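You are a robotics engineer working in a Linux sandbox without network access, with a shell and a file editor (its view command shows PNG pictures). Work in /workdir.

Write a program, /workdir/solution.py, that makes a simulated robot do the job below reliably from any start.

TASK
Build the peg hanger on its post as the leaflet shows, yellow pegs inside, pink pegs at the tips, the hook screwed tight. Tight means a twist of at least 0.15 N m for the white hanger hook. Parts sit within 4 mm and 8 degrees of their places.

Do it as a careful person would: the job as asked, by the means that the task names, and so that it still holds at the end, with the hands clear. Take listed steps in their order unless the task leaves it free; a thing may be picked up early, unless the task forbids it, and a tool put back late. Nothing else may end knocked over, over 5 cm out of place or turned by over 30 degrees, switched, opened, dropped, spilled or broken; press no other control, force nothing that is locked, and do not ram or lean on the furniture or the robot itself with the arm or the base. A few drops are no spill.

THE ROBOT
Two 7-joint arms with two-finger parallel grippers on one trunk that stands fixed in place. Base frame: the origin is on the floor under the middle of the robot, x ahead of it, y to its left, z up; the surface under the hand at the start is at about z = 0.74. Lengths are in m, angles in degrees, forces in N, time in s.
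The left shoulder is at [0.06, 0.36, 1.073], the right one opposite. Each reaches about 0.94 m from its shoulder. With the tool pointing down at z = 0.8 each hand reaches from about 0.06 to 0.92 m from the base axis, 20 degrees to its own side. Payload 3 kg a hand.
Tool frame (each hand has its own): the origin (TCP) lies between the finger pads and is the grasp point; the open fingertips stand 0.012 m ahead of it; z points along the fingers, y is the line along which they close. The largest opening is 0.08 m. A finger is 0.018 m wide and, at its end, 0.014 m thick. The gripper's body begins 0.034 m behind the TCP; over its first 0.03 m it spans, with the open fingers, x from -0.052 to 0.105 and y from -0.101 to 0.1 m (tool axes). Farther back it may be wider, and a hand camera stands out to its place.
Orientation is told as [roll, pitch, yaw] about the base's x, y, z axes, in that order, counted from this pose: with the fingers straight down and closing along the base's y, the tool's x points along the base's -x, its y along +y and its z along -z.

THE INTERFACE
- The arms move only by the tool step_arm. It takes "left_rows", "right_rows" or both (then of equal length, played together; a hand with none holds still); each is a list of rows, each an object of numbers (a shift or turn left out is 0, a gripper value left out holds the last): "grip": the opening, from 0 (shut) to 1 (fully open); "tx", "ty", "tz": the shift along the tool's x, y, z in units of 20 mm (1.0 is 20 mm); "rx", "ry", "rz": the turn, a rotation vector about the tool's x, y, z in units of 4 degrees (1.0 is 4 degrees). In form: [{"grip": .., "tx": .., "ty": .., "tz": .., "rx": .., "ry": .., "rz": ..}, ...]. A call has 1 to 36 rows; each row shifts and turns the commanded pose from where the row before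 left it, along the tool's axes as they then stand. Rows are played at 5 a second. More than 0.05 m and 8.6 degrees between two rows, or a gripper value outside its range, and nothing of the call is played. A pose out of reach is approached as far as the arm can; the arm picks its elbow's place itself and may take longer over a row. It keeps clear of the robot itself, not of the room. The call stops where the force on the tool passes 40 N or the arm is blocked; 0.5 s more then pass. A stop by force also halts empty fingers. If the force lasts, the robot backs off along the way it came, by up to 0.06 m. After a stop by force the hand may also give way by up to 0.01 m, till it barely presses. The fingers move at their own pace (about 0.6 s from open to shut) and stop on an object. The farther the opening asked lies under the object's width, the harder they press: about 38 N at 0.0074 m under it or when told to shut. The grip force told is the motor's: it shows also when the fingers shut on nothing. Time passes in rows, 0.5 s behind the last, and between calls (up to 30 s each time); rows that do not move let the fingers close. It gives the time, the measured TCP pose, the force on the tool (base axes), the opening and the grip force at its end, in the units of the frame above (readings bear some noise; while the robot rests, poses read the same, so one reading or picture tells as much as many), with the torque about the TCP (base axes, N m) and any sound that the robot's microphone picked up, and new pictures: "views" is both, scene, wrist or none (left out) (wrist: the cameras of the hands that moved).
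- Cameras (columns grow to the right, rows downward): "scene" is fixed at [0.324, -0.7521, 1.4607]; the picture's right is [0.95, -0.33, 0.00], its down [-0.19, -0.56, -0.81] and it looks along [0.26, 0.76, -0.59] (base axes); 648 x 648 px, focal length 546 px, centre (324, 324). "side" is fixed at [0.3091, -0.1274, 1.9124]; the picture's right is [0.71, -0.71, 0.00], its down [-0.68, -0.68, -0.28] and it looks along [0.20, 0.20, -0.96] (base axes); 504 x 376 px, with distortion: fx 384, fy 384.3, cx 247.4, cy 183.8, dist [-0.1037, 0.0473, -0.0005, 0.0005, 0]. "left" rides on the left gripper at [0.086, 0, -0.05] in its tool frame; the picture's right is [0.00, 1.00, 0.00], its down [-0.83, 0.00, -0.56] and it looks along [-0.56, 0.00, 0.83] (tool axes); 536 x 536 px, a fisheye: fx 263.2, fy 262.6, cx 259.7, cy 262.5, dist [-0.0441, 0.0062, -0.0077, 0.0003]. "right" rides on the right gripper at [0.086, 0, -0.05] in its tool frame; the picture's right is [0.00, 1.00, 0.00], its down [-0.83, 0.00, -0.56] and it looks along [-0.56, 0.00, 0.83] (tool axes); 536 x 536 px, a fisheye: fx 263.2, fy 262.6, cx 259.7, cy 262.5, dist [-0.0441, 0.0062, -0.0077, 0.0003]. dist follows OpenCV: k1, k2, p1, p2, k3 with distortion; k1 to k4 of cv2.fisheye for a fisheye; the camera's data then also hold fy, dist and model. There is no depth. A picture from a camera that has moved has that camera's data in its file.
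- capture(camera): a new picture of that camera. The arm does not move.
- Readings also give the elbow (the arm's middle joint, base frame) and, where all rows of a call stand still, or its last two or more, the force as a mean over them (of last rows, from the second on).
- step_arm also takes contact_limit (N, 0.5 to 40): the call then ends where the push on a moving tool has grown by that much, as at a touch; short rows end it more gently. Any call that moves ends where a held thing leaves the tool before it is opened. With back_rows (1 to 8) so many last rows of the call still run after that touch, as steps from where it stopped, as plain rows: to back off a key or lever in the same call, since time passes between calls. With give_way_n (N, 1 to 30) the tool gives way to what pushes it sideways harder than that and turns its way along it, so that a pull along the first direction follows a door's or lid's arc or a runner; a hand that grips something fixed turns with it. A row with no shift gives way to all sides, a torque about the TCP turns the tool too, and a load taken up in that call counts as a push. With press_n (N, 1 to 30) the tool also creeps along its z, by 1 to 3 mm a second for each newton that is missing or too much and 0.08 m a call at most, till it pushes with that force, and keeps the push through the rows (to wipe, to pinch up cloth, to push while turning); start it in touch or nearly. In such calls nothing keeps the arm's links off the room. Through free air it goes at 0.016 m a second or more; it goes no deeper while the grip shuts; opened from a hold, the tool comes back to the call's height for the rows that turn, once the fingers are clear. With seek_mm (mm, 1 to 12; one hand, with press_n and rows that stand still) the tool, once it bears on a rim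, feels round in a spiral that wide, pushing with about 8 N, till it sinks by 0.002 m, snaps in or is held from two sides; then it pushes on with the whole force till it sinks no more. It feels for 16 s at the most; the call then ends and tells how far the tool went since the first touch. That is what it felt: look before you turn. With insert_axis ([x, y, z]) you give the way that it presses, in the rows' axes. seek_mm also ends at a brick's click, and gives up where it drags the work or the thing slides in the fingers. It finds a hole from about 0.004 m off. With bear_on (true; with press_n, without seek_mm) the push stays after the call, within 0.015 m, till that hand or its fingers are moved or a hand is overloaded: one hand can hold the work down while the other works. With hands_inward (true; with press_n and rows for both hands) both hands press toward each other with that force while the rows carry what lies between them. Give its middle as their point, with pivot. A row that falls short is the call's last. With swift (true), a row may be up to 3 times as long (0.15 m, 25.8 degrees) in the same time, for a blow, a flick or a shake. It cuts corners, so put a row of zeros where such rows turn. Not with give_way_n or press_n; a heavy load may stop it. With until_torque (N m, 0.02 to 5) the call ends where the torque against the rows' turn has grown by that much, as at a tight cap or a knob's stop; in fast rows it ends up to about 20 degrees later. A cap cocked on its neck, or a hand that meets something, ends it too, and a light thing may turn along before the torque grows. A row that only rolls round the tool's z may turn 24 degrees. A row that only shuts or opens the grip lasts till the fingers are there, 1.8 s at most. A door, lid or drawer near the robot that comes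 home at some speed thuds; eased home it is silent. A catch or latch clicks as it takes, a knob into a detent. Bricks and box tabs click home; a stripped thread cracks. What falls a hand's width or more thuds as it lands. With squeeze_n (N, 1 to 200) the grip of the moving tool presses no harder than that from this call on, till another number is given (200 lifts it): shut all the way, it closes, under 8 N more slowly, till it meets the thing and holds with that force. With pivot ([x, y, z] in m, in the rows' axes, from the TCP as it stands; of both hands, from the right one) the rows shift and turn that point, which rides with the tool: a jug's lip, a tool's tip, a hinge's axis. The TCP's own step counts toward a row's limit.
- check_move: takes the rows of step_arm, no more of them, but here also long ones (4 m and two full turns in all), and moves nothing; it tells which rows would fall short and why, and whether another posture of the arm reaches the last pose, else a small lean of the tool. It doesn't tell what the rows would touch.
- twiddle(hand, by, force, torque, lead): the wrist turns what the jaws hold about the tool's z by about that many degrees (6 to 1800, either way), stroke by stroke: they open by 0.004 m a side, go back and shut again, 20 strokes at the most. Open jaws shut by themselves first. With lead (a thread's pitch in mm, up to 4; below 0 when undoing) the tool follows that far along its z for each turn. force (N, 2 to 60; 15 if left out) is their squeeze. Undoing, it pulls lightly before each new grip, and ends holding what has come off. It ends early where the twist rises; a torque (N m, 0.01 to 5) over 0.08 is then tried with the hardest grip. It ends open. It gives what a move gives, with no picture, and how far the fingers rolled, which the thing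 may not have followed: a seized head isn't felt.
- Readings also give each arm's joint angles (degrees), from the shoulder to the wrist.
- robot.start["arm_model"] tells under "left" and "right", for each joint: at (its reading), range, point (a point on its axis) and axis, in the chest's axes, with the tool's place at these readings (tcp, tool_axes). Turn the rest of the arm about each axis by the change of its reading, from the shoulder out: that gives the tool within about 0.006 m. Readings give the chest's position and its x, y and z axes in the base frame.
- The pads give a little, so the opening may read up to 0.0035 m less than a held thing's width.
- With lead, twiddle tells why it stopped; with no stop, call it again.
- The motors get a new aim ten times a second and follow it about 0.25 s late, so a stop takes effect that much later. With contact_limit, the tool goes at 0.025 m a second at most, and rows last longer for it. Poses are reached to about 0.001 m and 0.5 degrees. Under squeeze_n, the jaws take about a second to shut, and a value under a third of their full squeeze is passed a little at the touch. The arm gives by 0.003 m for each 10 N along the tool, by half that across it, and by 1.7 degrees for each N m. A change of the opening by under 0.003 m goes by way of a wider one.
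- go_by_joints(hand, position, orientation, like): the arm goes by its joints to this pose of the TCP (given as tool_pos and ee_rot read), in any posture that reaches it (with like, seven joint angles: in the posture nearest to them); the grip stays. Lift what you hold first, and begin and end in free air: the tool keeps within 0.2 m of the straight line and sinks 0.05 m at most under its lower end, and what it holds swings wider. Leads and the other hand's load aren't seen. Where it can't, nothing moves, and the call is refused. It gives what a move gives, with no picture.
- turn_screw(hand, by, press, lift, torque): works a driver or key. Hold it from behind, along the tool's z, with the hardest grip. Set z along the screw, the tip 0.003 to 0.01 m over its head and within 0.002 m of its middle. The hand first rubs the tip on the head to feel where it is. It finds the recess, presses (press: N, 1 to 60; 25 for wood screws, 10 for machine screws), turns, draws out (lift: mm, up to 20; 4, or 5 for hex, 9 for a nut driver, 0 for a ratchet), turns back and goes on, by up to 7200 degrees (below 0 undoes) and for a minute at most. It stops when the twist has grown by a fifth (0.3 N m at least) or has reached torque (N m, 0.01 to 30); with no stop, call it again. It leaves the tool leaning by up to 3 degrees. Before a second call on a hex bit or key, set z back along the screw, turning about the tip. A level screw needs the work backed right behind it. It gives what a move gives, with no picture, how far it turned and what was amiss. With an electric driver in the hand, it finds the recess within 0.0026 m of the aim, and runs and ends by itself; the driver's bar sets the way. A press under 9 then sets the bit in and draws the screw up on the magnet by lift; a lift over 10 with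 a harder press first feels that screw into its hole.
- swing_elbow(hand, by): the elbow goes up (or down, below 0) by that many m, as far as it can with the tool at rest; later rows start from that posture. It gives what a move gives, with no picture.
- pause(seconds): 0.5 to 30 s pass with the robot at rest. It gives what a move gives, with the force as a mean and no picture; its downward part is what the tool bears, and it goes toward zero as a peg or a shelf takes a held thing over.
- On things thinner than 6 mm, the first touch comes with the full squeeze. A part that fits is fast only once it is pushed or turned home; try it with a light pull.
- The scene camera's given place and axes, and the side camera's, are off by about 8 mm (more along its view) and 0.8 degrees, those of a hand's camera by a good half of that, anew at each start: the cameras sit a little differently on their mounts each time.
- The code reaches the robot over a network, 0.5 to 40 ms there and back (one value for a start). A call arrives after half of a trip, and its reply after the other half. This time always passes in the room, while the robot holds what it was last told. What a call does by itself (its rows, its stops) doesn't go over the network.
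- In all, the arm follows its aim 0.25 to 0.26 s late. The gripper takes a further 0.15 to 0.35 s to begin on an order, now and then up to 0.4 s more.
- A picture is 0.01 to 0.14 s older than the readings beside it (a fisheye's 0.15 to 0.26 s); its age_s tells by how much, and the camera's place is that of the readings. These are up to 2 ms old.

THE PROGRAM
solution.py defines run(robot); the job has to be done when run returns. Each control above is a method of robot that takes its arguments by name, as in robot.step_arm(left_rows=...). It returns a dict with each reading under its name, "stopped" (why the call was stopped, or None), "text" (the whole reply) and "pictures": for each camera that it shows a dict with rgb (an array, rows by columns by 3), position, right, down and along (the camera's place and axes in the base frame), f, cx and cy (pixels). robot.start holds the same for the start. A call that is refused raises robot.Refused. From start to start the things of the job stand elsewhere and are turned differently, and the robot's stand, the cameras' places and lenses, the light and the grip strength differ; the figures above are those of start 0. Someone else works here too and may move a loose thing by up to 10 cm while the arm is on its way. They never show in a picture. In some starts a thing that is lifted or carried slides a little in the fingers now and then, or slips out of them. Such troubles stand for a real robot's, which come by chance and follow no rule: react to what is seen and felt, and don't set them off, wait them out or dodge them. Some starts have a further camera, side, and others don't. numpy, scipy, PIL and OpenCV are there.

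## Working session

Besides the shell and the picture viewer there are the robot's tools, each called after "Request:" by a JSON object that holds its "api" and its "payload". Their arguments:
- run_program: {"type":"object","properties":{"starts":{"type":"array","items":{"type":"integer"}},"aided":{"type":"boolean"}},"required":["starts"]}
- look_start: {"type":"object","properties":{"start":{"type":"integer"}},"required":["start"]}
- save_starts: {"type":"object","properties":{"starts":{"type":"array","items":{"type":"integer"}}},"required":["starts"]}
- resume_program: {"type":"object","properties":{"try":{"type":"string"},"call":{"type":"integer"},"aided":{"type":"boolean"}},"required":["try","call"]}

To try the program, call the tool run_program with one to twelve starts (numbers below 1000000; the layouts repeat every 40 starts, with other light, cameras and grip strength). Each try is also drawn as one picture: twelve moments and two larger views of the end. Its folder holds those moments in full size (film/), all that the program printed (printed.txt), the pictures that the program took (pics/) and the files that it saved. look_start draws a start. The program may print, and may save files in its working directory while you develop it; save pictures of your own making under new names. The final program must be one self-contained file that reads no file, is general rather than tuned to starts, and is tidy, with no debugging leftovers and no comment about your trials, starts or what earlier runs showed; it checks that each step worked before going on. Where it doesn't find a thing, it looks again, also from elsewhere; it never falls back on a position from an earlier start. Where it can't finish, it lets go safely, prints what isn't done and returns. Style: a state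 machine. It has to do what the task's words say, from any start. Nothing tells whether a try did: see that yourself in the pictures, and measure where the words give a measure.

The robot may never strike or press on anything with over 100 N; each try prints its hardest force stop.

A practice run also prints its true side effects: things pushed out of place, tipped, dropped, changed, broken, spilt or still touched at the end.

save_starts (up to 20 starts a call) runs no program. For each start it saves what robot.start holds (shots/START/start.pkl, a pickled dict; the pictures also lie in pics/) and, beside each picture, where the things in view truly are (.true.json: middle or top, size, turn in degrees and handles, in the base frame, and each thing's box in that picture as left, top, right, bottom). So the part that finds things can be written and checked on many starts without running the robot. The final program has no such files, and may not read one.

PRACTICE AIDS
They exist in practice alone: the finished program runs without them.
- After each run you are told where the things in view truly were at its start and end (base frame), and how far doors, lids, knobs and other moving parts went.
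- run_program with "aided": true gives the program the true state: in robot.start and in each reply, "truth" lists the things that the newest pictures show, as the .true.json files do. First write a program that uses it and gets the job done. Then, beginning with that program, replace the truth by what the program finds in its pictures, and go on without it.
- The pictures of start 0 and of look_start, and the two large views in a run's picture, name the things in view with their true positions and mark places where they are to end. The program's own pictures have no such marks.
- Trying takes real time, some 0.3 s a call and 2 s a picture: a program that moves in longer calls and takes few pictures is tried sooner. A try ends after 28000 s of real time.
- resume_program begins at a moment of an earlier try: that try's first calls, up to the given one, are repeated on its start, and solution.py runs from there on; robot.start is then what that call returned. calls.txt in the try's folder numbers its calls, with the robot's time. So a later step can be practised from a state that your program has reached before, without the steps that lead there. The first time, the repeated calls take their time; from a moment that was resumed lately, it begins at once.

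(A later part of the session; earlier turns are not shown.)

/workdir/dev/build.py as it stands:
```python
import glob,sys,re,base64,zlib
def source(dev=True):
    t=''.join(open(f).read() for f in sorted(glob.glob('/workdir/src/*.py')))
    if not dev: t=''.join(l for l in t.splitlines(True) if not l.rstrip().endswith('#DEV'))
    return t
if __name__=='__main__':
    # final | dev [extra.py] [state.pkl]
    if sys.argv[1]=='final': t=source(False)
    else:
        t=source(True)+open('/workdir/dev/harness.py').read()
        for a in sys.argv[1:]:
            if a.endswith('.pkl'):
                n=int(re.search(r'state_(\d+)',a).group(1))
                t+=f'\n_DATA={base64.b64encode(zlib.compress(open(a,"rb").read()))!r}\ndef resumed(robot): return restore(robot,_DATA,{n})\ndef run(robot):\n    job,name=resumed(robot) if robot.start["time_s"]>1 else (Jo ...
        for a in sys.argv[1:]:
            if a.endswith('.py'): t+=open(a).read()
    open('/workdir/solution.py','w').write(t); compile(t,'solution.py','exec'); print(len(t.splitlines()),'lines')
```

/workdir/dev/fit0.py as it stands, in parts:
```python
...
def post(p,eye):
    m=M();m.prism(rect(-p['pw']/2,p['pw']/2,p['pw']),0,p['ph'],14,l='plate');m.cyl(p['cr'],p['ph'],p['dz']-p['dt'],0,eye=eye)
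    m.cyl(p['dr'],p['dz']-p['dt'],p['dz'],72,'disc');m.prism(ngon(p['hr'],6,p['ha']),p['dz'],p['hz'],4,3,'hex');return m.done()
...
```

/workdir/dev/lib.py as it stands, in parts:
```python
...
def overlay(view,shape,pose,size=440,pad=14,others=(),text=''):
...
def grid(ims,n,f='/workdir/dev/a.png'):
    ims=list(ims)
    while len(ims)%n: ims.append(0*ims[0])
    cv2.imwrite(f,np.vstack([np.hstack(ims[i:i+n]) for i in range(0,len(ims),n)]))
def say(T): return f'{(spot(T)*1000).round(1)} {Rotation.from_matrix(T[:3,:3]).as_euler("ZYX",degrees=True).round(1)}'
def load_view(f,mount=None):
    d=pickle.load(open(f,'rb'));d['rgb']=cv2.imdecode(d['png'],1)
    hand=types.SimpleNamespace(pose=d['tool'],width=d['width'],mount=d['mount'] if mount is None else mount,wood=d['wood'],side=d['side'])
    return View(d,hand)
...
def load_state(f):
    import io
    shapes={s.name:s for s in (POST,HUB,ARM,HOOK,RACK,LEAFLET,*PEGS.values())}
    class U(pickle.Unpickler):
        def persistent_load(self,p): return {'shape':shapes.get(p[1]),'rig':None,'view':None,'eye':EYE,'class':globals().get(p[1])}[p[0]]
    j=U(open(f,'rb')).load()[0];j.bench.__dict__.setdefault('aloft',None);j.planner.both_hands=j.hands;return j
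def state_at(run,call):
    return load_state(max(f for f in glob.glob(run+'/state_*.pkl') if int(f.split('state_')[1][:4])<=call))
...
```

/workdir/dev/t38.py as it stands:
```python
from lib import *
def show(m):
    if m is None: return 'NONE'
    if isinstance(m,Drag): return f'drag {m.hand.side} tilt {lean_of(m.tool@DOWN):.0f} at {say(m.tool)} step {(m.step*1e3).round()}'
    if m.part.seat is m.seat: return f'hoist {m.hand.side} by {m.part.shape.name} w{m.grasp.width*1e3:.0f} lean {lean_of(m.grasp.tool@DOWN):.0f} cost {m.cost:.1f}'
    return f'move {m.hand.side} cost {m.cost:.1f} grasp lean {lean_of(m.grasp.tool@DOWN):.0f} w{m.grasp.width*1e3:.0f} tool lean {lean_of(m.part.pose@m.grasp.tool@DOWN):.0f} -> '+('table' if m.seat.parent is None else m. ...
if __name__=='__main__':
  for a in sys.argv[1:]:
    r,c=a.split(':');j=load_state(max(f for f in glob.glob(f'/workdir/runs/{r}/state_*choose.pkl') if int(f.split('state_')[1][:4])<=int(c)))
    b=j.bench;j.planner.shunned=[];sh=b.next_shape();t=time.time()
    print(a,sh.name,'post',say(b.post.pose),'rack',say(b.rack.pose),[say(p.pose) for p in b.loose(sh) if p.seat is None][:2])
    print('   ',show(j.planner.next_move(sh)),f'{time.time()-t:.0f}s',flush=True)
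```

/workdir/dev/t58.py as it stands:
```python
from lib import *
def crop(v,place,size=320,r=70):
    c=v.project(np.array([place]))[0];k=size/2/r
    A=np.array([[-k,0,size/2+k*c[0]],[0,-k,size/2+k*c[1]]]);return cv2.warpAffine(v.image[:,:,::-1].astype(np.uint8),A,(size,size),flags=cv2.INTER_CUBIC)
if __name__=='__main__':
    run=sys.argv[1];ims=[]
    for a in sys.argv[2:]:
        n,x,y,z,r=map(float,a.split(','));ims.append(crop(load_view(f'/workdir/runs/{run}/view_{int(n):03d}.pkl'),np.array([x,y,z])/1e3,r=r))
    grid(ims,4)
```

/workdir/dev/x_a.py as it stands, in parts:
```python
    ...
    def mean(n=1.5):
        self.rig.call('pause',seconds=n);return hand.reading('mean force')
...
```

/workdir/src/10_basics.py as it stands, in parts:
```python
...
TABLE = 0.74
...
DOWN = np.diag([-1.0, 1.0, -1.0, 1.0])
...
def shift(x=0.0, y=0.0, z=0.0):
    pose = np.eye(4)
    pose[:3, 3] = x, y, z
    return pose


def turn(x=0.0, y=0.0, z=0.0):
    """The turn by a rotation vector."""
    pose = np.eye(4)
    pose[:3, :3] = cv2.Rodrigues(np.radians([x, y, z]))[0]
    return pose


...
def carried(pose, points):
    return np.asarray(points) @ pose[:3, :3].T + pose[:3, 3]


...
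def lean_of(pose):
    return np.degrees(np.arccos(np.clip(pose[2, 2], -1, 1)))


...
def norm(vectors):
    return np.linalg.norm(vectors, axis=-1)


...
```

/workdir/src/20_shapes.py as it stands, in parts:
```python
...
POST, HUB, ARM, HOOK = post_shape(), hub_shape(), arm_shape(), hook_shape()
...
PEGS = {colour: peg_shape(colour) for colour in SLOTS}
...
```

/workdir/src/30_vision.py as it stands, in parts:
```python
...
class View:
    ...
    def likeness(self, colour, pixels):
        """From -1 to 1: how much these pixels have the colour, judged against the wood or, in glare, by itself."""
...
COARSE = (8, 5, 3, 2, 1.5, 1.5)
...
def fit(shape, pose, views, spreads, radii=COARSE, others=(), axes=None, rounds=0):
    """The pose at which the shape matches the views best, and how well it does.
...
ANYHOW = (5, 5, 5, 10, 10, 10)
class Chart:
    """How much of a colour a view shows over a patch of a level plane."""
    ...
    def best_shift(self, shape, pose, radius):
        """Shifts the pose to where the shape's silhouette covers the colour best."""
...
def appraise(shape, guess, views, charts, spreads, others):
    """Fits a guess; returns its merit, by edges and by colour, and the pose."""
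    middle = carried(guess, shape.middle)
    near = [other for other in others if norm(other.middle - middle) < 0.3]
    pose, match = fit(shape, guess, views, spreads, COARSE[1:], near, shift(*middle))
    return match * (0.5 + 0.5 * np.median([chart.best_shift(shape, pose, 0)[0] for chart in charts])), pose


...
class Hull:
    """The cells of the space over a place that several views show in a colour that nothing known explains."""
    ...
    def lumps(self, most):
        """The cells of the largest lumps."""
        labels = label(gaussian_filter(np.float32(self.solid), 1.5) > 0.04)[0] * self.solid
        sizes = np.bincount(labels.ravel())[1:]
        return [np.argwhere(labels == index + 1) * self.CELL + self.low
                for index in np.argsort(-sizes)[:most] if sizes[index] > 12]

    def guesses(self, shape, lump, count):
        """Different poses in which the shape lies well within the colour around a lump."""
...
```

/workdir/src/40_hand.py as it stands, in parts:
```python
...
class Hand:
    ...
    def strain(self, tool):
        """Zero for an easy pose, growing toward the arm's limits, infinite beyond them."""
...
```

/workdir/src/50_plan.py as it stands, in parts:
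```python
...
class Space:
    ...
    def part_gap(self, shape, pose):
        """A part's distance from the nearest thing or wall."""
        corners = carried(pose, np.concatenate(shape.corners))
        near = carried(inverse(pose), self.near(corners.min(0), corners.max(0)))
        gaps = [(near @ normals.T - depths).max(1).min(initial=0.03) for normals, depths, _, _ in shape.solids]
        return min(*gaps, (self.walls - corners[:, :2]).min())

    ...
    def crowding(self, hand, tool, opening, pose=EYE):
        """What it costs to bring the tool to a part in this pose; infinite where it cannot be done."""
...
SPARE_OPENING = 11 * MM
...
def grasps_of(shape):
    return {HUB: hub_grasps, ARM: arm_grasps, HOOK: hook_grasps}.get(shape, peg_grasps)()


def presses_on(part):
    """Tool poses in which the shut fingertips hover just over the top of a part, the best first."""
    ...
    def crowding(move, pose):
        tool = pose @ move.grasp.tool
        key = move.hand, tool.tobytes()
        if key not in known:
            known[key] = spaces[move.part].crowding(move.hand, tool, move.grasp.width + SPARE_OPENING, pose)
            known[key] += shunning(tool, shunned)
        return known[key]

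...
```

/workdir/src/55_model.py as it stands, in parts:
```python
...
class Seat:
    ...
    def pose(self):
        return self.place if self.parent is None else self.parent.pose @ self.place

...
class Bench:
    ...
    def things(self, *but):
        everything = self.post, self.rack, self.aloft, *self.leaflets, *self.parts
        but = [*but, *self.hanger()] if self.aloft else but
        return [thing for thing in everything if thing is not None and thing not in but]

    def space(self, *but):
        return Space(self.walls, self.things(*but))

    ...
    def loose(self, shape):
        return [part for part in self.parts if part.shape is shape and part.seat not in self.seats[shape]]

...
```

```bash
cd /workdir; d=runs/032_start122; sed -n '860,930p' $d/log.txt | grep -v "refit" | cut -c1-150 | tail -48; echo ...; sed -n '930,945p' $d/log.txt | grep -v refit | cut -c1-120
```

```text
[1720.8 c991 v131]   read seat pink peg 0.0
[1720.8 c991 v131]   around pink peg [(0.59, [727.0, 50.0, 747.0]), (0.59, [727.0, 50.0, 747.0])]
[1720.8 c991 v131]   found pink peg [726.5  50.1 747. ] [-170.7    0.    87.3] 0.59
[1720.8 c991 v131] STATE search 08:22:24
[1720.8 c991 v131] STATE choose 08:22:24
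[1720.8 c991 v131] STATE rehang 08:22:42
[1746.6 c992 v131] STATE carry 08:23:27
[1750.4 c993 v131] STATE insert 08:23:37
[1751.4 c995 v132]   hold [ 0.  -0.7 -0.5 -0.4 -0.6  0.2] 0.66
[1753.3 c996 v132]     slide 18.4 [ 0.7  1.  18.1] [-1.2 -0.1 -0.5] False
[1758.5 c1001 v132]     slide 5.4 [ 0.5 -0.5  5.6] [ 0.8 -0.3  0.1] False
[1759.6 c1002 v132]     slide 3 [-0.1 -0.2  2.5] [0.6 0.4 0.1] False
[1761.2 c1003 v132]   STOPPED stopped in row 4 (right hand): the force on the tool changed by as much as was asked; the commanded pose now lies on the
[1763.2 c1005 v132]     slide -1 [0.  0.2 0. ] [-0.6 -0.5  2.8] False
[1763.2 c1005 v132]   lowered to 0.0
[1763.2 c1005 v132]   inserted to 0.0
[1763.2 c1005 v132] STATE release 08:24:04
[1765.5 c1007 v132] STATE find_hanger 08:24:07
[1767.5 c1010 v133]   twist [-0.9 -0.7 -1.2 -0.7 -0.6 -0.6]
[1767.5 c1010 v133]   hanger [0.3 0.1 0.4] [-1.2 -0.2 -0.1] 0.82
[1767.5 c1010 v133] STATE search 08:24:11
[1767.5 c1010 v133] STATE choose 08:24:11
[1767.5 c1010 v133] move right hook [660.1  50.2 855.5] [19.3 -0.1 -0.1] -> [660.1  50.2 875.5] [19.3 -0.1 -0.1] cost 9.9 grasp [ 0.   0.  91.2] [180.
[1767.5 c1010 v133] STATE approach 08:25:07
[1799.7 c1013 v134] STATE hoist 08:25:26
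[1805.5 c1018 v134]   grip 0.0083 [ 0.2 -0.7  0.2]
[1811.9 c1020 v134] STATE choose 08:25:52
[1811.9 c1020 v134] STATE rehang 08:26:17
[1833.0 c1021 v134] STATE carry 08:26:49
[1836.8 c1022 v134] STATE insert 08:27:03
[1837.8 c1024 v135]   hold [ 0.4  0.1  0.   0.1 -0.1  0.1] 0.82
[1839.8 c1025 v135]     slide 18.4 [-0.1  0.5 19. ] [ 0.7  0.2 -0.4] False
[1844.7 c1030 v135]     slide 5.4 [-0.2 -0.1  6. ] [-1.5  0.   0.1] False
[1846.0 c1031 v135]     slide 3 [0.  0.5 3.3] [ 1.4 -1.4  0.2] False
[1848.0 c1032 v135]   STOPPED stopped in row 5 (right hand): the force on the tool changed by as much as was asked; the commanded pose now lies on the
[1850.5 c1034 v135]   STOPPED stopped in row 2 (right hand): the force on the tool changed by as much as was asked; the commanded pose now lies on the
[1851.5 c1035 v135]     slide -1 [0.5 0.2 0.4] [0.2 0.4 0.2] True
[1851.5 c1035 v135]   lowered to 0.4
[1851.5 c1035 v135]   inserted to 0.4
[1851.5 c1035 v135] STATE release 08:27:45
[1853.8 c1037 v135] STATE find_hanger 08:27:48
[1856.1 c1040 v136]   twist [-0.7 -0.4 -1.  -0.4 -0.5 -0.6]
[1856.1 c1040 v136]   hanger [0.3 0.1 0.5] [-1.2 -0.2 -0.1] 0.83
[1856.1 c1040 v136] STATE search 08:27:53
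[1856.1 c1040 v136] STATE choose 08:27:53
[1856.1 c1040 v136] move right hook [660.2  50.2 855.2] [19.4 -0.1 -0.1] -> [660.2  50.2 875.2] [19.4 -0.1 -0.1] cost 9.9 grasp [ 0.   0.  91.2] [180.
[1856.1 c1040 v136] STATE approach 08:28:46
[1888.1 c1043 v137] STATE hoist 08:29:15
...
[1888.1 c1043 v137] STATE hoist 08:29:15
[1894.7 c1049 v137]   grip 0.0085 [-0.1 -0.4 -0.1]
[1901.1 c1051 v137] STATE choose 08:29:50
[1901.1 c1051 v137] STATE rehang 08:30:09
[1920.7 c1052 v137] STATE carry 08:30:38
[1924.6 c1053 v137] STATE insert 08:30:52
[1925.6 c1055 v138]   hold [-0.1 -0.2 -0.2  0.2 -0.2  0.4] 0.82
[1927.6 c1056 v138]     slide 18.4 [ 0.6 -1.2 18.7] [-0.1 -0.8  0.3] False
[1932.7 c1061 v138]     slide 5.4 [0.2 0.3 7. ] [ 0.2 -0.9  0.7] False
[1934.2 c1062 v138]     slide 3 [0.2 0.7 3. ] [-0.5  0.3  0.5] False
[1935.8 c1063 v138]     slide -1 [-0.4 -0.2  0.1] [-0.6 -0.5  3.1] False
[1935.8 c1063 v138]   lowered to 0.1
[1935.8 c1063 v138]   inserted to 0.1
[1935.8 c1063 v138] STATE release 08:31:19
[1937.8 c1065 v138] STATE find_hanger 08:31:22
```

```bash
cd /workdir; export OMP_NUM_THREADS=1 OPENBLAS_NUM_THREADS=1; d=runs/032_start122; sed -n '800,862p' $d/log.txt | grep -E "SETBACK|DROP|drag|found|move|STATE (hoist|rehang)" | grep -v refit | cut -c1-190; cat > dev/t60.py <<'E'
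from t38 import *
f=sorted(glob.glob('/workdir/runs/032_start122/state_0991_choose.pkl'))[-1]
j=load_state(f);b=j.bench;p=j.planner
print('post',say(b.post.pose),'rack',say(b.rack.pose),'leaf',say(b.leaflets[0].pose),b.walls)
print([ (h.side,h.load is not None, say(h.pose)) for h in j.hands], 'aloft', b.aloft is not None, j.setbacks)
part=[q for q in b.loose(PEGS['pink']) if q.seat is None][0];print(say(part.pose), part.middle)
sp=b.space(part)
print('part gap',sp.part_gap(part.shape,part.pose))
for h in j.hands:
    n=[ (round(lean_of(part.pose@g.tool@DOWN)),round(g.width*1e3,1)) for g in grasps_of(part.shape) if h.strain(part.pose@g.tool)<np.inf and sp.crowding(h,part.pose@g.tool,g.width+SPARE_OPENING,part.pose)<np.inf]
    print(h.side,'grasps',n)
    pr=[t for t in presses_on(part) if h.strain(t)<np.inf and sp.crowding(h,t,0.0)<np.inf]
    print(h.side,'presses',len(pr),[round(lean_of(t@DOWN)) for t in pr[:20]])
E
cd dev; time python t60.py
```

```text
[1574.9 c939 v120] DROP pink peg [685.1 -73.2 923.1] [63.3 -0.8  0. ] row 5 of 13 r 126
[1580.4 c941 v120] SETBACK carry the pink peg slipped out
[1614.4 c960 v126]   found pink peg [715.8  56.6 750.9] [-175.   -11.8   85.7] 0.46
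[1614.4 c960 v126] move right hook [659.3  49.5 855.8] [17.9 -0.1 -0.1] -> [659.3  49.5 875.8] [17.9 -0.1 -0.1] cost 8.4 grasp [ 0.   0.  91.2] [180.   0. 180.]
[1653.4 c964 v127] STATE hoist 08:19:34
[1666.4 c972 v127] STATE drag 08:20:14
[1666.4 c972 v127] drag left [715.8  56.6 750.9] [-175.   -11.8   85.7] tool [712.6  60.6 777.9] [-121.3  -53.5 -180. ] [-0.005  0.07 ]
[1703.8 c981 v128]   dragged [712.5 139.4 755.3] [-121.7  -53.6 -179.7] [ 0.56 -1.46  5.09]
post [659.9  49.8 740. ] [ 0.  0. -0.] rack [ 625.8 -284.3  739.3] [0.8 0.  0. ] leaf [835.8  99.9 740.9] [0.1 0.  0. ] [1.042 0.542]Traceback (most recent call last):
  File "/workdir/dev/t60.py", line 5, in <module>
    print([ (h.side,h.load is not None, say(h.pose)) for h in j.hands], 'aloft', b.aloft is not None, j.setbacks)
                                            ^^^^^^
  File "/workdir/src/40_hand.py", line 98, in pose
    pose = shift(*self.reading("tool_pos"))
                  ~~~~~~~~~~~~^^^^^^^^^^^^
  File "/workdir/src/40_hand.py", line 94, in reading
    return np.array(self.rig.readings[f"{self.side}_{name}"])
                    ^^^^^^^^^^^^^^^^^
AttributeError: 'NoneType' object has no attribute 'readings'

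real	0m0.965s
user	0m0.597s
sys	0m0.139s
```

```bash
cd /workdir/dev; export OMP_NUM_THREADS=1 OPENBLAS_NUM_THREADS=1; sed -i 's/say(h.pose)/say(h.aim)/' t60.py; time python t60.py; python t58.py 032_start122 126,716,56,750,70 127,716,56,750,70 128,716,56,750,70 131,726,50,747,70
```

```text
post [659.9  49.8 740. ] [ 0.  0. -0.] rack [ 625.8 -284.3  739.3] [0.8 0.  0. ] leaf [835.8  99.9 740.9] [0.1 0.  0. ] [1.042 0.542]
[('left', False, '[ 675.9  116.9 1000. ] [ 78.5   0.  180. ]'), ('right', True, '[ 419.9 -404.2 1147.5] [ 164.8   -0.2 -179.8]')] aloft True 3.5
[726.5  50.1 747. ] [-170.7    0.    87.3] [0.73045319 0.02620665 0.74583514]
part gap 0.004739579887831573
left grasps []
left presses 3 [12, 18, 22]
right grasps []
right presses 186 [25, 18, 18, 19, 23, 21, 27, 24, 32, 25, 23, 25, 24, 19, 19, 23, 21, 21, 29, 19]
real	0m22.961s
user	0m21.651s
sys	0m1.265s
```

View /workdir/dev/a.png

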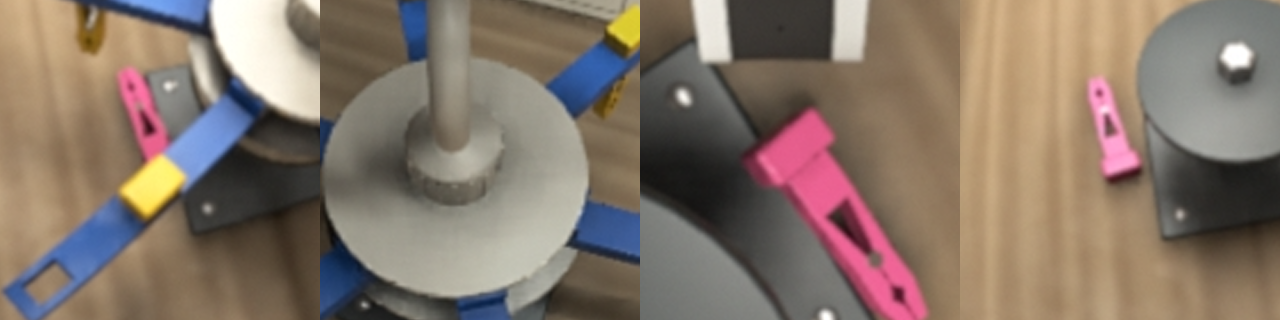

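```bash
cd /workdir/dev; export OMP_NUM_THREADS=1 OPENBLAS_NUM_THREADS=1; d=../runs/032_start123; grep -E "DROP|SETBACK|around|found hub|room" $d/log.txt | cut -c1-200 | head -24; python t58.py 032_start123 20,706,-20,780,90 21,706,-20,780,90 22,706,-20,780,90 23,706,-20,780,90 24,706,-20,780,90 25,706,-20,780,90 26,706,-20,780,90 27,706,-20,780,90
```

```text
[  17.5 c14 v4] room [1.05  0.544] [('[838.9  99.  744.1] [-0.6  0.   0. ]', np.float64(0.76)), ('[ 831.1 -749.   741.3] [0. 0. 0.]', np.float64(0.85))]
[  73.0 c53 v14]   found hub [ 783.7 -204.6  740. ] [6.6 0.  0. ] 0.7
[  88.1 c56 v15] SETBACK approach the arm is not where it was
[ 101.7 c65 v18]   around arm [(0.64, [709.0, 201.0, 740.0]), (0.64, [709.0, 201.0, 740.0])]
[ 126.5 c75 v19] DROP hub [691.2 -14.  839.5] [24.1 -0.   0. ] row 7 of 10 r 71
[ 131.6 c77 v19] SETBACK carry the hub slipped out
[ 145.0 c87 v22]   around hub [(0.25, [694.0, -1.0, 780.0]), (0.18, [705.0, -12.0, 788.0])]
[ 174.9 c96 v25]   around hub [(0.23, [702.0, -15.0, 776.0]), (0.12, [874.0, -79.0, 818.0])]
[ 201.8 c105 v28]   around hub [(0.23, [675.0, -3.0, 805.0])]
[ 228.1 c115 v31]   around hub [(0.09, [708.0, 180.0, 782.0]), (0.09, [707.0, 185.0, 788.0])]
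[ 228.1 c115 v31] SETBACK choose no hub is in sight
[ 249.9 c124 v34]   around hub []
[ 266.3 c133 v37]   around hub [(0.08, [735.0, 182.0, 790.0]), (0.07, [716.0, 190.0, 788.0])]
[ 286.3 c142 v40]   around hub [(0.21, [679.0, -7.0, 799.0]), (0.1, [646.0, 49.0, 834.0])]
[ 307.4 c151 v43]   around hub [(0.2, [689.0, 4.0, 782.0])]
[ 333.8 c161 v46]   around hub [(0.21, [675.0, -44.0, 803.0]), (0.21, [651.0, -40.0, 828.0])]
[ 353.7 c170 v49]   around hub [(0.17, [685.0, -47.0, 829.0]), (0.13, [686.0, -49.0, 851.0])]
[ 353.7 c170 v49] SETBACK choose no hub is in sight
```

View /workdir/dev/a.png

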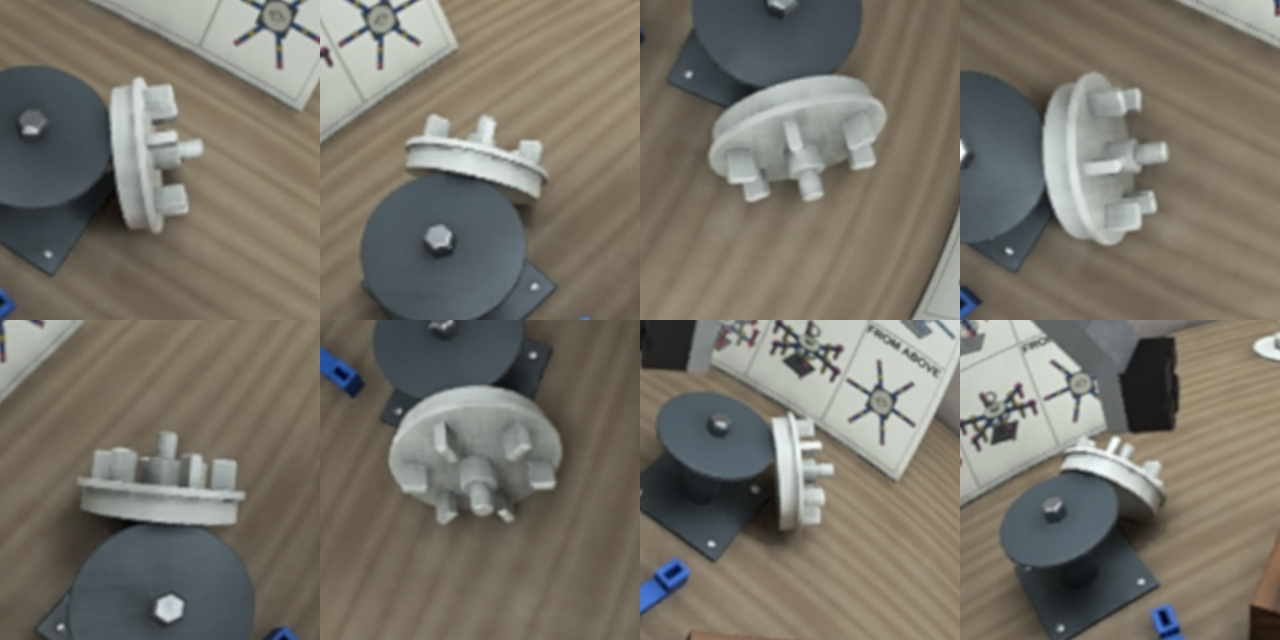

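```bash
cd /workdir; sed -n '150,416p' src/30_vision.py
```

```text
    for probe in 0.01 * np.eye(len(values))[free]:
        camera, pose = locate(values + probe, view)
        slopes.append(((view.project(carried(pose, points), camera) - pixels) * normals).sum(1) / 0.01)
    return np.transpose(slopes), offsets, (strengths > 4) * np.minimum(strengths / 20, 1)


def fit(shape, pose, views, spreads, radii=COARSE, others=(), axes=None, rounds=0):
    """The pose at which the shape matches the views best, and how well it does.

    The spreads (mm and degrees) count along the given axes, else along the shape's own.
    In each further round the fit starts anew from poses around the best one so far.
    """
    axes = pose if axes is None else axes
    relative, spreads = inverse(axes) @ pose, np.array(spreads, float)

    def attempt(start):
        values, match = align(shape, views, lambda values, view: (view.camera, nudged(axes, values) @ relative),
                              spreads, radii, others, start)
        return match - 0.012 * np.sum((values / (spreads + 1e-9)) ** 2), match, values

    best, steps = attempt(0.0), np.diag(1.3 * spreads)[spreads >= 1.5]
    for _ in range(rounds):
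        rival = max((attempt(best[2] + step) for step in np.r_[steps, -steps, np.zeros((1, 6))]), key=first)
        if rival[0] < best[0] + 0.02:
            break
        best = rival
    return nudged(axes, best[2]) @ relative, best[1]


def calibrate(hand, post, views):
    """Sets how the hand's camera sits; returns the post's pose and how well all views agree.

    A post that stands square to the robot, as far as the views can tell, is taken to be square.
    """
    sightings = []
    for view in views:
        chart = Chart(view, POST.colour, spot(post)[:2] - 0.2, spot(post)[:2] + 0.2, TABLE, ())
        pose, match = fit(POST, chart.best_shift(POST, post, 0.03)[1], [view], (5, 5, 6, 0, 0, 2))
        if match > LIKELY:
            sightings.append((view, carried(inverse(view.camera) @ pose, POST.middle)))
    if len(sightings) < 3:
        return post, 0.0
    skew = wrapped(yaw_of(post), 90)
    square = abs(skew) < 3.5
    post = post @ turn(z=-skew * square)
    spreads = np.array([5, 5, 5, 0.5, 0.5, 0.5, 10, 10, 1e-3, 1e-3, 1e-3, 1e-3 if square else 1])

    def locate(values, view):
        return view.tool @ nudged(MOUNT, values[:6]), nudged(post, values[6:])

    def misses(values):
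        places = [(carried(camera, point), carried(pose, POST.middle))
                  for view, point in sightings for camera, pose in [locate(values, view)]]
        return np.r_[np.diff(places, axis=1).ravel() / MM, values / spreads]

    rough = least_squares(misses, np.zeros(12), loss="soft_l1").x
    fine, match = align(POST, views, lambda values, view: locate(rough + values, view), spreads, COARSE[1:])
    hand.mount = nudged(MOUNT, (rough + fine)[:6])
    log("calib", hand.side, len(sightings), rough.round(2), (rough + fine).round(2), round(match, 2))  #DEV
    return nudged(post, (rough + fine)[6:]), match


# ---------------------------------------------------------------- searching

ON_TABLE = (5, 5, 0, 0, 0, 6)
ANYHOW = (5, 5, 5, 10, 10, 10)


class Chart:
    """How much of a colour a view shows over a patch of a level plane."""

    def __init__(self, view, colour, low, high, level, others, cell=2 * MM):
        self.low, self.level, self.cell, self.eye = np.array(low), level, cell, spot(view.camera)
        counts = np.ceil((np.array(high) - low) / cell / 3).astype(int) * 3
        self.points = np.dstack([*np.indices(counts) * cell + self.low[:, None, None], np.full(counts, level)])
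        coarse = self.points[1::3, 1::3].reshape(-1, 3) + [0, 0, 3 * MM]
        seen = view.shows(coarse)
        for other in others:
            seen[seen] = ~other.hides(coarse[seen], self.eye, MM)
        self.seen = np.kron(seen.reshape(counts // 3), np.ones((3, 3), bool))
        self.values = np.float32(self.seen * (view.likeness(colour, view.project(self.points)) + 1) / 2)

    def shadow(self, shape, pose):
        """The corners of each solid as the eye sees them on the plane, in cells."""
        polygons = []
        for corners in shape.corners:
            rays = carried(pose, corners) - self.eye
            ground = self.eye[:2] + rays[:, :2] * (self.level - self.eye[2]) / np.minimum(rays[:, 2:], -0.02)
            polygons.append((ground - self.low) / self.cell)
        return polygons

    def best_shift(self, shape, pose, radius):
        """Shifts the pose to where the shape's silhouette covers the colour best."""
        polygons, slack, band = self.shadow(shape, pose), int(radius / self.cell), 4
        corner = np.floor(np.concatenate(polygons).min(0)).astype(int) - band - 1
        size = np.ceil(np.concatenate(polygons).max(0)).astype(int) + band + 2 - corner
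        if size.max() > 300:
            return 0.0, pose
        inside = painted([polygon - corner for polygon in polygons], size)
        around = cv2.dilate(inside, np.ones((2 * band + 1,) * 2)) - inside
        crop = np.float32([[1, 0, slack - corner[1]], [0, 1, slack - corner[0]]])
        window = cv2.warpAffine(self.values, crop, tuple(int(n) for n in size[::-1] + 2 * slack))
        scores = cv2.matchTemplate(window, inside / inside.sum() - around / around.sum(), cv2.TM_CCORR)
        cells = np.subtract(np.unravel_index(scores.argmax(), scores.shape), slack)
        nearer = (self.eye[2] - carried(pose, shape.middle)[2]) / (self.eye[2] - self.level)
        return scores.max(), shift(*cells * self.cell * nearer) @ pose

    def erase(self, shape, pose):
        self.values *= 1 - cv2.dilate(painted(self.shadow(shape, pose), self.values.shape), np.ones((5, 5)))


def painted(polygons, size):
    image = np.zeros(size, np.uint8)
    for points in polygons:
        cv2.fillConvexPoly(image, cv2.convexHull(np.int32(points[:, ::-1] * 16)), 1, shift=4)
    return np.float32(image)


def search(view, shape, low, high, others=(), rests=(EYE,), level=TABLE, most=1):
    """Finds things of this shape in an area; returns their merits and poses, the best first."""
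    chart = Chart(view, shape.colour, np.subtract(low, 0.08), np.add(high, 0.08), level, others)
    extent = np.ptp(shape.cloud, axis=0)
    scale = np.sqrt(np.prod(np.sort(extent)[1:])) / 3.5 / chart.cell
    allowed = np.float32(((chart.points[..., :2] > low) & (chart.points[..., :2] < high)).all(-1))
    found = []
    for _ in range(most + 3):
        blobs = cv2.GaussianBlur(chart.values, (0, 0), scale) - cv2.GaussianBlur(chart.values, (0, 0), 2 * scale)
        row, column = np.unravel_index((blobs * allowed).argmax(), blobs.shape)
        if (blobs * allowed).max() < 0.03 or sum(merit > SURE for merit, _ in found) >= most:
            break
        merit, pose = best_pose(view, chart, shape, chart.points[row, column], rests, others)
        cv2.circle(allowed, (int(column), int(row)), int(2 * scale), 0, -1)
        if merit > LIKELY:
            chart.erase(shape, pose)
            found.append((merit, pose))
    return sorted(found, key=lambda item: -item[0])[:most]


def best_pose(view, chart, shape, seed, rests, others):
    """Tries the shape in every rest and heading near a seed point."""
    step = 6 if np.ptp(shape.cloud[:, 0]) > 0.12 else 15
    radius = max(0.05, np.ptp(shape.cloud[:, 1]) - 0.02)
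    seed = seed + (chart.eye - seed) * shape.middle[2] / (chart.eye[2] - seed[2])
    guesses = []
    for rest in rests:
        centred = shift(*-carried(rest, shape.middle)[:2]) @ rest
        for yaw in range(0, shape.period if lean_of(rest) < 1 else 360, step):
            guesses.append(chart.best_shift(shape, shift(*seed[:2], chart.level) @ turn(z=yaw) @ centred, radius))
    guesses.sort(key=lambda guess: -guess[0])
    tried, best = [], (0.0, None)
    for score, guess in guesses:
        if len(tried) == 2 + 2 * len(rests) or score < max(0.2, 0.7 * guesses[0][0]):
            break
        if all(apart(guess, other)[1] > 14 for other in tried):
            tried.append(guess)
            best = max(best, appraise(shape, guess, [view], [chart], ON_TABLE, others), key=first)
    return best


def appraise(shape, guess, views, charts, spreads, others):
    """Fits a guess; returns its merit, by edges and by colour, and the pose."""
    middle = carried(guess, shape.middle)
    near = [other for other in others if norm(other.middle - middle) < 0.3]
    pose, match = fit(shape, guess, views, spreads, COARSE[1:], near, shift(*middle))
    return match * (0.5 + 0.5 * np.median([chart.best_shift(shape, pose, 0)[0] for chart in charts])), pose


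SURE, LIKELY = 0.5, 0.25


class Hull:
    """The cells of the space over a place that several views show in a colour that nothing known explains."""

    CELL, COUNTS = 4 * MM, (110, 110, 36)

    def __init__(self, views, colour, place, things):
        self.low = np.array([*place[:2] - np.multiply(self.COUNTS[:2], self.CELL / 2), TABLE + self.CELL / 2])
        points = (np.indices(self.COUNTS, np.float32).reshape(3, -1).T * self.CELL + self.low)
        votes = np.array([self.votes(view, colour, points, things) for view in views])
        likely = np.flatnonzero((votes > 0).sum(0) >= 1)
        for view, cast in zip(views, votes):
            seen = view.shows(points[likely])
            for thing in things:
                seen[seen] = ~thing.hides(points[likely[seen]], spot(view.camera), MM)
            cast[likely[~seen]] = 0
        self.score = gaussian_filter(votes.sum(0).reshape(self.COUNTS), 0.7, mode="nearest")
        self.solid = (((votes > 0).sum(0) >= 2) & (votes.min(0) > -0.5)).reshape(self.COUNTS)

    @staticmethod
    def votes(view, colour, points, things):
        likeness = view.likeness(colour, np.dstack(np.indices(view.image.shape[:2])[::-1]))
        known = [view.project(carried(thing.pose, corners))[:, ::-1]
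                 for thing in things if thing.shape.colour == colour for corners in thing.shape.corners]
        likeness[cv2.dilate(painted(known, likeness.shape), np.ones((7, 7))) > 0] = 0
        return sample(np.float32(likeness), view.project(points).reshape(Hull.COUNTS[0], -1, 2)).ravel()

    def lumps(self, most):
        """The cells of the largest lumps."""
        labels = label(gaussian_filter(np.float32(self.solid), 1.5) > 0.04)[0] * self.solid
        sizes = np.bincount(labels.ravel())[1:]
        return [np.argwhere(labels == index + 1) * self.CELL + self.low
                for index in np.argsort(-sizes)[:most] if sizes[index] > 12]

    def guesses(self, shape, lump, count):
        """Different poses in which the shape lies well within the colour around a lump."""
        cloud = shape.cloud[::len(shape.cloud) // 50 + 1] - shape.cloud.mean(0)
        turns = Rotation.random(5000, random_state=0).as_matrix()
        turned = np.einsum("rij,pj->rpi", turns, cloud)
        best, places = np.full(len(turns), -np.inf), np.zeros((len(turns), 3))
        for step in itertools.product((-6, 0, 6), (-6, 0, 6), (-16, -8, 0)):
            middles = np.tile(lump.mean(0) + np.multiply(step, MM), (len(turns), 1))
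            middles[:, 2] = np.maximum(middles[:, 2], TABLE - 2 * MM - turned[..., 2].min(1))
            cells = np.rint((turned + middles[:, None] - self.low) / self.CELL).astype(int)
            scores = self.score[tuple(np.clip(cells, 0, np.subtract(self.COUNTS, 1)).T)].mean(0)
            places[scores > best], best = middles[scores > best], np.maximum(best, scores)
        poses = []
        for index in np.argsort(-best)[:300]:
            pose = framed(places[index], turns[index].T) @ shift(*-shape.cloud.mean(0))
            alike = [pose @ turn(z=yaw) for yaw in range(0, 360, shape.period)]
            if len(poses) < count and all(apart(twin, other)[1] > 28 for twin in alike for other in poses):
                poses.append(pose)
        return poses


def laid_down(shape, pose, levels):
    """The poses near this one in which the shape rests on a plane at one of the levels."""
    middle, poses = carried(pose, shape.middle), []
    for rest, level in itertools.product(shape.rests, levels):
        righting = swing(pose[:3, :3] @ rest[2, :3], [0, 0, 1])
        height = level + carried(rest, shape.middle)[2]
        if lean_of(righting) < 35 and abs(height - middle[2]) < 0.015:
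            poses.append(shift(*middle[:2], height) @ righting @ shift(*-middle) @ pose)
    return poses


def search_around(views, shape, place, things, levels):
    """Finds things of this shape near a place, however they lie; returns merits and poses.

    A pose that rests on one of the levels is preferred to one that leans on something.
    """
    low, high = place[:2] - 0.2, place[:2] + 0.2
    charts = [[Chart(view, shape.colour, low - 0.15, high + 0.15, level, things) for view in views] for level in levels]

    def charts_under(pose):
        return charts[np.searchsorted(levels[1:], carried(pose, shape.cloud)[:, 2].max())]

    def cover(pose):
        return sum(chart.best_shift(shape, pose, 0)[0] for chart in charts_under(pose))

    def judged(pose, spreads):
        return appraise(shape, pose, views, charts_under(pose), spreads, things)

    rests = [rest for rest in shape.rests
             if (np.degrees(np.arctan2(rest[2, 1], rest[2, 0])) + 1) % 360 < shape.period or abs(rest[2, 2]) > 0.99]
    resting = [pose for view in views for level in levels[:2]
               for _, pose in search(view, shape, low, high, things, rests, level)]
    hull, leaning = Hull(views, shape.colour, place, things), []
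    for lump in hull.lumps(2):
        guesses = sorted(hull.guesses(shape, lump, 40), key=cover)[-12:]
        fits = sorted((judged(pose, ANYHOW) for pose in guesses), key=first)
        resting += [pose for _, near in fits[-3:] for pose in laid_down(shape, near, levels)]
        leaning.append(fits[-1])
    found = sorted((judged(pose, ON_TABLE) for pose in resting), key=first)
    leaning += [judged(judged(pose, ANYHOW)[1], ANYHOW) for _, pose in found[-2:]]
    found += [(0.85 * merit, pose) for merit, pose in leaning]
    log("  around", shape.name, [(round(float(m), 2), (spot(P) / MM).round().tolist()) for m, P in sorted(found, key=first)[:-3:-1]])  #DEV
    return found
```

```bash
cd /workdir/dev; export OMP_NUM_THREADS=1 OPENBLAS_NUM_THREADS=1; cat > t61.py <<'E'
from lib import *
run='/workdir/runs/032_start123'
j=state_at(run,80);b=j.bench;things=b.things()
views=[load_view(f'{run}/view_{n:03d}.pkl') for n in (20,21,22)]
print('post',say(b.post.pose),'places',j.places)
place=np.array(j.places[0]);shape=HUB
low, high = place[:2] - 0.2, place[:2] + 0.2
charts=[Chart(view, shape.colour, low - 0.15, high + 0.15, TABLE, things) for view in views]
best=[]
for yaw in range(0,60,10):
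  for hd in (-10,0,10):
    P=shift(.706,-.02,.79)@turn(z=hd)@turn(x=85)@turn(z=yaw)@shift(z=-.025)
    m,P=appraise(HUB,P,views,charts,ANYHOW,things);m,P=appraise(HUB,P,views,charts,ANYHOW,things)
    best.append((m,P))
best.sort(key=first);print([round(m,2) for m,_ in best]);m,P=best[-1];print(m,say(P),lean_of(P),[c.best_shift(HUB,P,0)[0] for c in charts], fit(HUB,P,views,ANYHOW,COARSE[1:],things)[1])
pickle.dump(P,open('true123.pkl','wb'))
hull=Hull(views,'white',place,things)
for l in hull.lumps(3): print('lump',len(l),l.mean(0).round(3),l.min(0),l.max(0))
print('true centre',carried(P,HUB.cloud.mean(0)))
g=hull.guesses(HUB,hull.lumps(1)[0],40)
print([ (round(np.degrees(np.arccos(x[:3,2]@P[:3,2]))),round(1e3*norm(carried(x,HUB.cloud.mean(0))-carried(P,HUB.cloud.mean(0))))) for x in g])
ims=[overlay(v,HUB,P,300) for v in views]
ims+=[cv2.resize(np.uint8(np.dstack([(v.likeness('white',np.dstack(np.indices(v.image.shape[:2])[::-1]))+1)*127]*3)),(300,300)) for v in views]
grid(ims,3)
E
time python t61.py; sed -n '1,150p' ../src/30_vision.py
```

```text
post [660.1  49.7 740. ] [0. 0. 0.] places [array([0.65852051, 0.05146448]), (0.8, 0.05), (0.5, 0.05), (0.8, 0.35)]
[np.float64(0.12), np.float64(0.12), np.float64(0.13), np.float64(0.14), np.float64(0.14), np.float64(0.15), np.float64(0.15), np.float64(0.15), np.float64(0.15), np.float64(0.15), np.float64(0.16), np.float64(0.17), np.float64(0.17), np.float64(0.18), np.float64(0.18), np.float64(0.18), np.float64(0.18), np.float64(0.19)]
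0.19440858030319214 [698.2   5.7 785.2] [12.6  3.3 86.6] 86.64817823690058 [np.float32(0.3296471), np.float32(0.33156565), np.float32(0.34326926)] 0.2716049382716049
lump 5606 [ 0.704 -0.009  0.791] [ 0.64652051 -0.05653552  0.742     ] [0.77052051 0.03946448 0.882     ]
lump 110 [ 0.865 -0.156  0.879] [ 0.85052051 -0.16853552  0.87      ] [ 0.87452051 -0.13253552  0.882     ]
lump 16 [0.658 0.047 0.834] [0.65452051 0.03946448 0.83      ] [0.66252051 0.05146448 0.846     ]
true centre [ 0.70155607 -0.00909852  0.785912  ]
[(25, 6), (151, 4), (158, 5), (41, 8), (25, 5), (137, 8)]


# ---------------------------------------------------------------- pictures

MOUNT = shift(0.086, 0, -0.05) @ turn(y=-34.25) @ turn(z=90)


def gripper_shape(width):
    """The fingers and the body of a gripper, in the tool's frame."""
    shape = Shape("gripper", None)
    shape.solid(oblong(46, 206), -60, -34)
    for side in (-1, 1):
        for inner, outer, back, front in ((0, 14, -6, 12), (2, 20, -14, -6), (6, 26, -34, -14)):
            middle = side * (width / MM + inner + outer) / 2
            shape.solid(oblong(19 if front > 0 else 22, outer - inner, 0, middle), back, front)
    return shape


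def ramp(value, middle, half):
    return np.clip((value - middle) / half, -1, 1)


class View:
    """A picture of a hand camera, with the hand as it then stood."""

    def __init__(self, picture, hand):
        self.lens = {key: picture[key] for key in ("f", "fy", "cx", "cy", "dist")}
        self.image = picture["rgb"].astype(np.float32)
        self.hand, self.tool = hand, hand.pose
        self.gripper = Part(gripper_shape(hand.width), hand.pose)
        logs = np.log(cv2.GaussianBlur(self.image, (0, 0), 0.7) + 6)
        self.tone = np.dstack([logs[..., 1], logs[..., 0] - logs[..., 1], logs[..., 2] - logs[..., 1]])
        self.wood = self.table_tone()

    @property
    def camera(self):
        return self.tool @ self.hand.mount

    def project(self, points, camera=None):
        local = carried(inverse(self.camera if camera is None else camera), points)
        off_axis = norm(local[..., :2]) + 1e-12
        angle = np.minimum(np.arctan2(off_axis, local[..., 2]), 1.4)
        bent = angle * np.polyval([*self.lens["dist"][::-1], 1], angle ** 2)
        return (local[..., :2] * (bent / off_axis)[..., None] * [self.lens["f"], self.lens["fy"]]
                + [self.lens["cx"], self.lens["cy"]])

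    def shows(self, points, camera=None):
        """Which points lie in the picture and are not behind the gripper."""
        camera = self.camera if camera is None else camera
        inside = norm(self.project(points, camera) - [self.lens["cx"], self.lens["cy"]]) < 0.95 * self.lens["f"]
        inside[inside] = ~self.gripper.hides(points[inside], spot(camera), 1.2 * MM)
        return inside

    def table_tone(self):
        """Brightness, redness and blueness of the wood that the picture shows."""
        points = np.mgrid[0.34:0.9:0.015, -0.45:0.5:0.015, TABLE:TABLE:1j].reshape(3, -1).T
        points = points[self.shows(points)]
        points = points[np.argsort(norm(points - spot(self.camera)))[:1200]]
        tones = sample(self.tone, self.project(points)[None])[0]
        if self.hand.wood is None:
            return np.median(tones, 0)
        alike = tones[norm(tones[:, 1:] - self.hand.wood[1:]) < 0.12]
        return np.median(alike, 0) if len(alike) > 60 else self.hand.wood

    def likeness(self, colour, pixels):
        """From -1 to 1: how much these pixels have the colour, judged against the wood or, in glare, by itself."""
        tone = sample(self.tone, pixels)
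        light, red, blue = np.moveaxis(tone - self.wood, -1, 0)
        bright, rosy, cool = np.moveaxis(tone, -1, 0)
        tests = [
            ("blue", [ramp(blue - red, 0.72, 0.2), ramp(-red, 0.2, 0.1)]),
            ("grey", [ramp(blue - red - 0.25 * light, 0.32, 0.1), ramp(red - blue, -0.95, 0.15)]),
            ("white", [ramp(light + 0.7 * (blue - red), 0.3, 0.2), ramp(red - blue, -0.55, 0.1),
                       ramp(-red, 0.03, 0.05), ramp(blue, -0.05, 0.08)]),
            ("yellow", [ramp(-blue - 2 * red, 0.24, 0.1), ramp(-blue, -0.1, 0.06), ramp(red, -0.4, 0.1)]),
            ("pink", [ramp(blue + red, 0.45, 0.15), ramp(red, 0.1, 0.1), ramp(blue, 0.15, 0.1)]),
            ("pink", [ramp(bright + rosy, 5.5, 0.04), ramp(rosy, 0.1, 0.06), ramp(cool, 0.08, 0.06)]),
        ]
        return np.max([np.min(ramps, 0) for name, ramps in tests if name in colour], 0)

    def edges_near(self, pixels, normals, radius, colour):
        """For each pixel, the offset along its normal to the best edge and that edge's strength.

        An edge of a brightly coloured thing must have that colour on one side.
        """
        steps = np.arange(-radius - 2, radius + 2.01, 0.5)
        lines = pixels[:, None] + steps[:, None] * normals[:, None]
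        along = normals[:, None, ::-1] * [1, -1]
        profile = sum(sample(self.image, lines + k * along, cv2.INTER_CUBIC) for k in (-1, 0, 1)) / 3
        slope = 2 * norm(gaussian_filter1d(profile, 1.2, axis=1, order=1))
        inner, reach = slope[:, 1:-1], steps[1:-1] / radius
        peaks = (inner > slope[:, 2:]) & (inner >= slope[:, :-2]) & (abs(reach) <= 1)
        if colour in ("blue", "yellow", "pink"):
            peaks &= maximum_filter1d(self.likeness(colour, lines), 9, axis=1)[:, 1:-1] > -0.5
        merit = peaks * np.sqrt(inner) * np.exp(-reach ** 2)
        best, rows = merit.argmax(1) + 1, np.arange(len(pixels))
        before, top, after = (slope[rows, best + k] for k in (-1, 0, 1))
        offsets = steps[best] + 0.25 * (before - after) / np.minimum(before - 2 * top + after, -1e-6)
        return offsets, top * peaks.any(1)


def sample(image, pixels, how=cv2.INTER_LINEAR):
    return cv2.remap(image, np.ascontiguousarray(pixels, np.float32), None, how)


# ---------------------------------------------------------------- fitting outlines

COARSE = (8, 5, 3, 2, 1.5, 1.5)
FINE = (4, 2.5, 1.5, 1.5)


def align(shape, views, locate, spreads, radii, others=(), start=0.0):
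    """Fits a shape's edges to the views.

    locate(values, view) gives the camera's and the shape's pose; spreads tells how far
    each value may stray from zero. Returns the values and the share of edges that match.
    """
    spreads = np.array(spreads, float)
    free = np.flatnonzero(spreads)
    values, prior = np.zeros(len(spreads)) + start, np.diag(spreads[free] ** -2)
    for radius in radii:
        terms = [edge_terms(shape, view, locate, values, free, radius, others) for view in views]
        slopes, offsets, weights = (np.concatenate(column) for column in zip(*terms))
        if np.count_nonzero(weights) < 8:
            return values, 0.0
        step = np.zeros(len(free))
        for _ in range(8):
            misses = offsets - slopes @ step
            trust = weights / (1 + (misses / max(radius / 4, 0.35)) ** 2)
            step = np.linalg.solve(slopes.T @ (slopes * trust[:, None]) + prior,
                                   slopes.T @ (trust * offsets) - prior @ values[free])
        values[free] += step
    return values, np.sum((weights > 0) & (abs(misses) < 0.7)) / (len(weights) + 4)


def edge_terms(shape, view, locate, values, free, radius, others):
    camera, pose = locate(values, view)
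    eye = carried(inverse(pose), spot(camera))
    points, ways = shape.outline(eye)
    seen = ~shape.hides(points, eye, -0.15 * MM) & view.shows(carried(pose, points), camera)
    for other in others:
        seen[seen] = ~other.hides(carried(pose, points[seen]), spot(camera), 0.0)
    if not seen.any():
        return np.zeros((0, len(free))), np.zeros(0), np.zeros(0)
    points, ways = points[seen], ways[seen]
    pixels = view.project(carried(pose, points), camera)
    normals = unit(view.project(carried(pose, points + 1e-4 * ways), camera) - pixels)[:, ::-1] * [-1, 1]
    offsets, strengths = view.edges_near(pixels, normals, radius, shape.colour)
    slopes = []
    for probe in 0.01 * np.eye(len(values))[free]:
real	0m6.361s
user	0m6.065s
sys	0m0.266s
```

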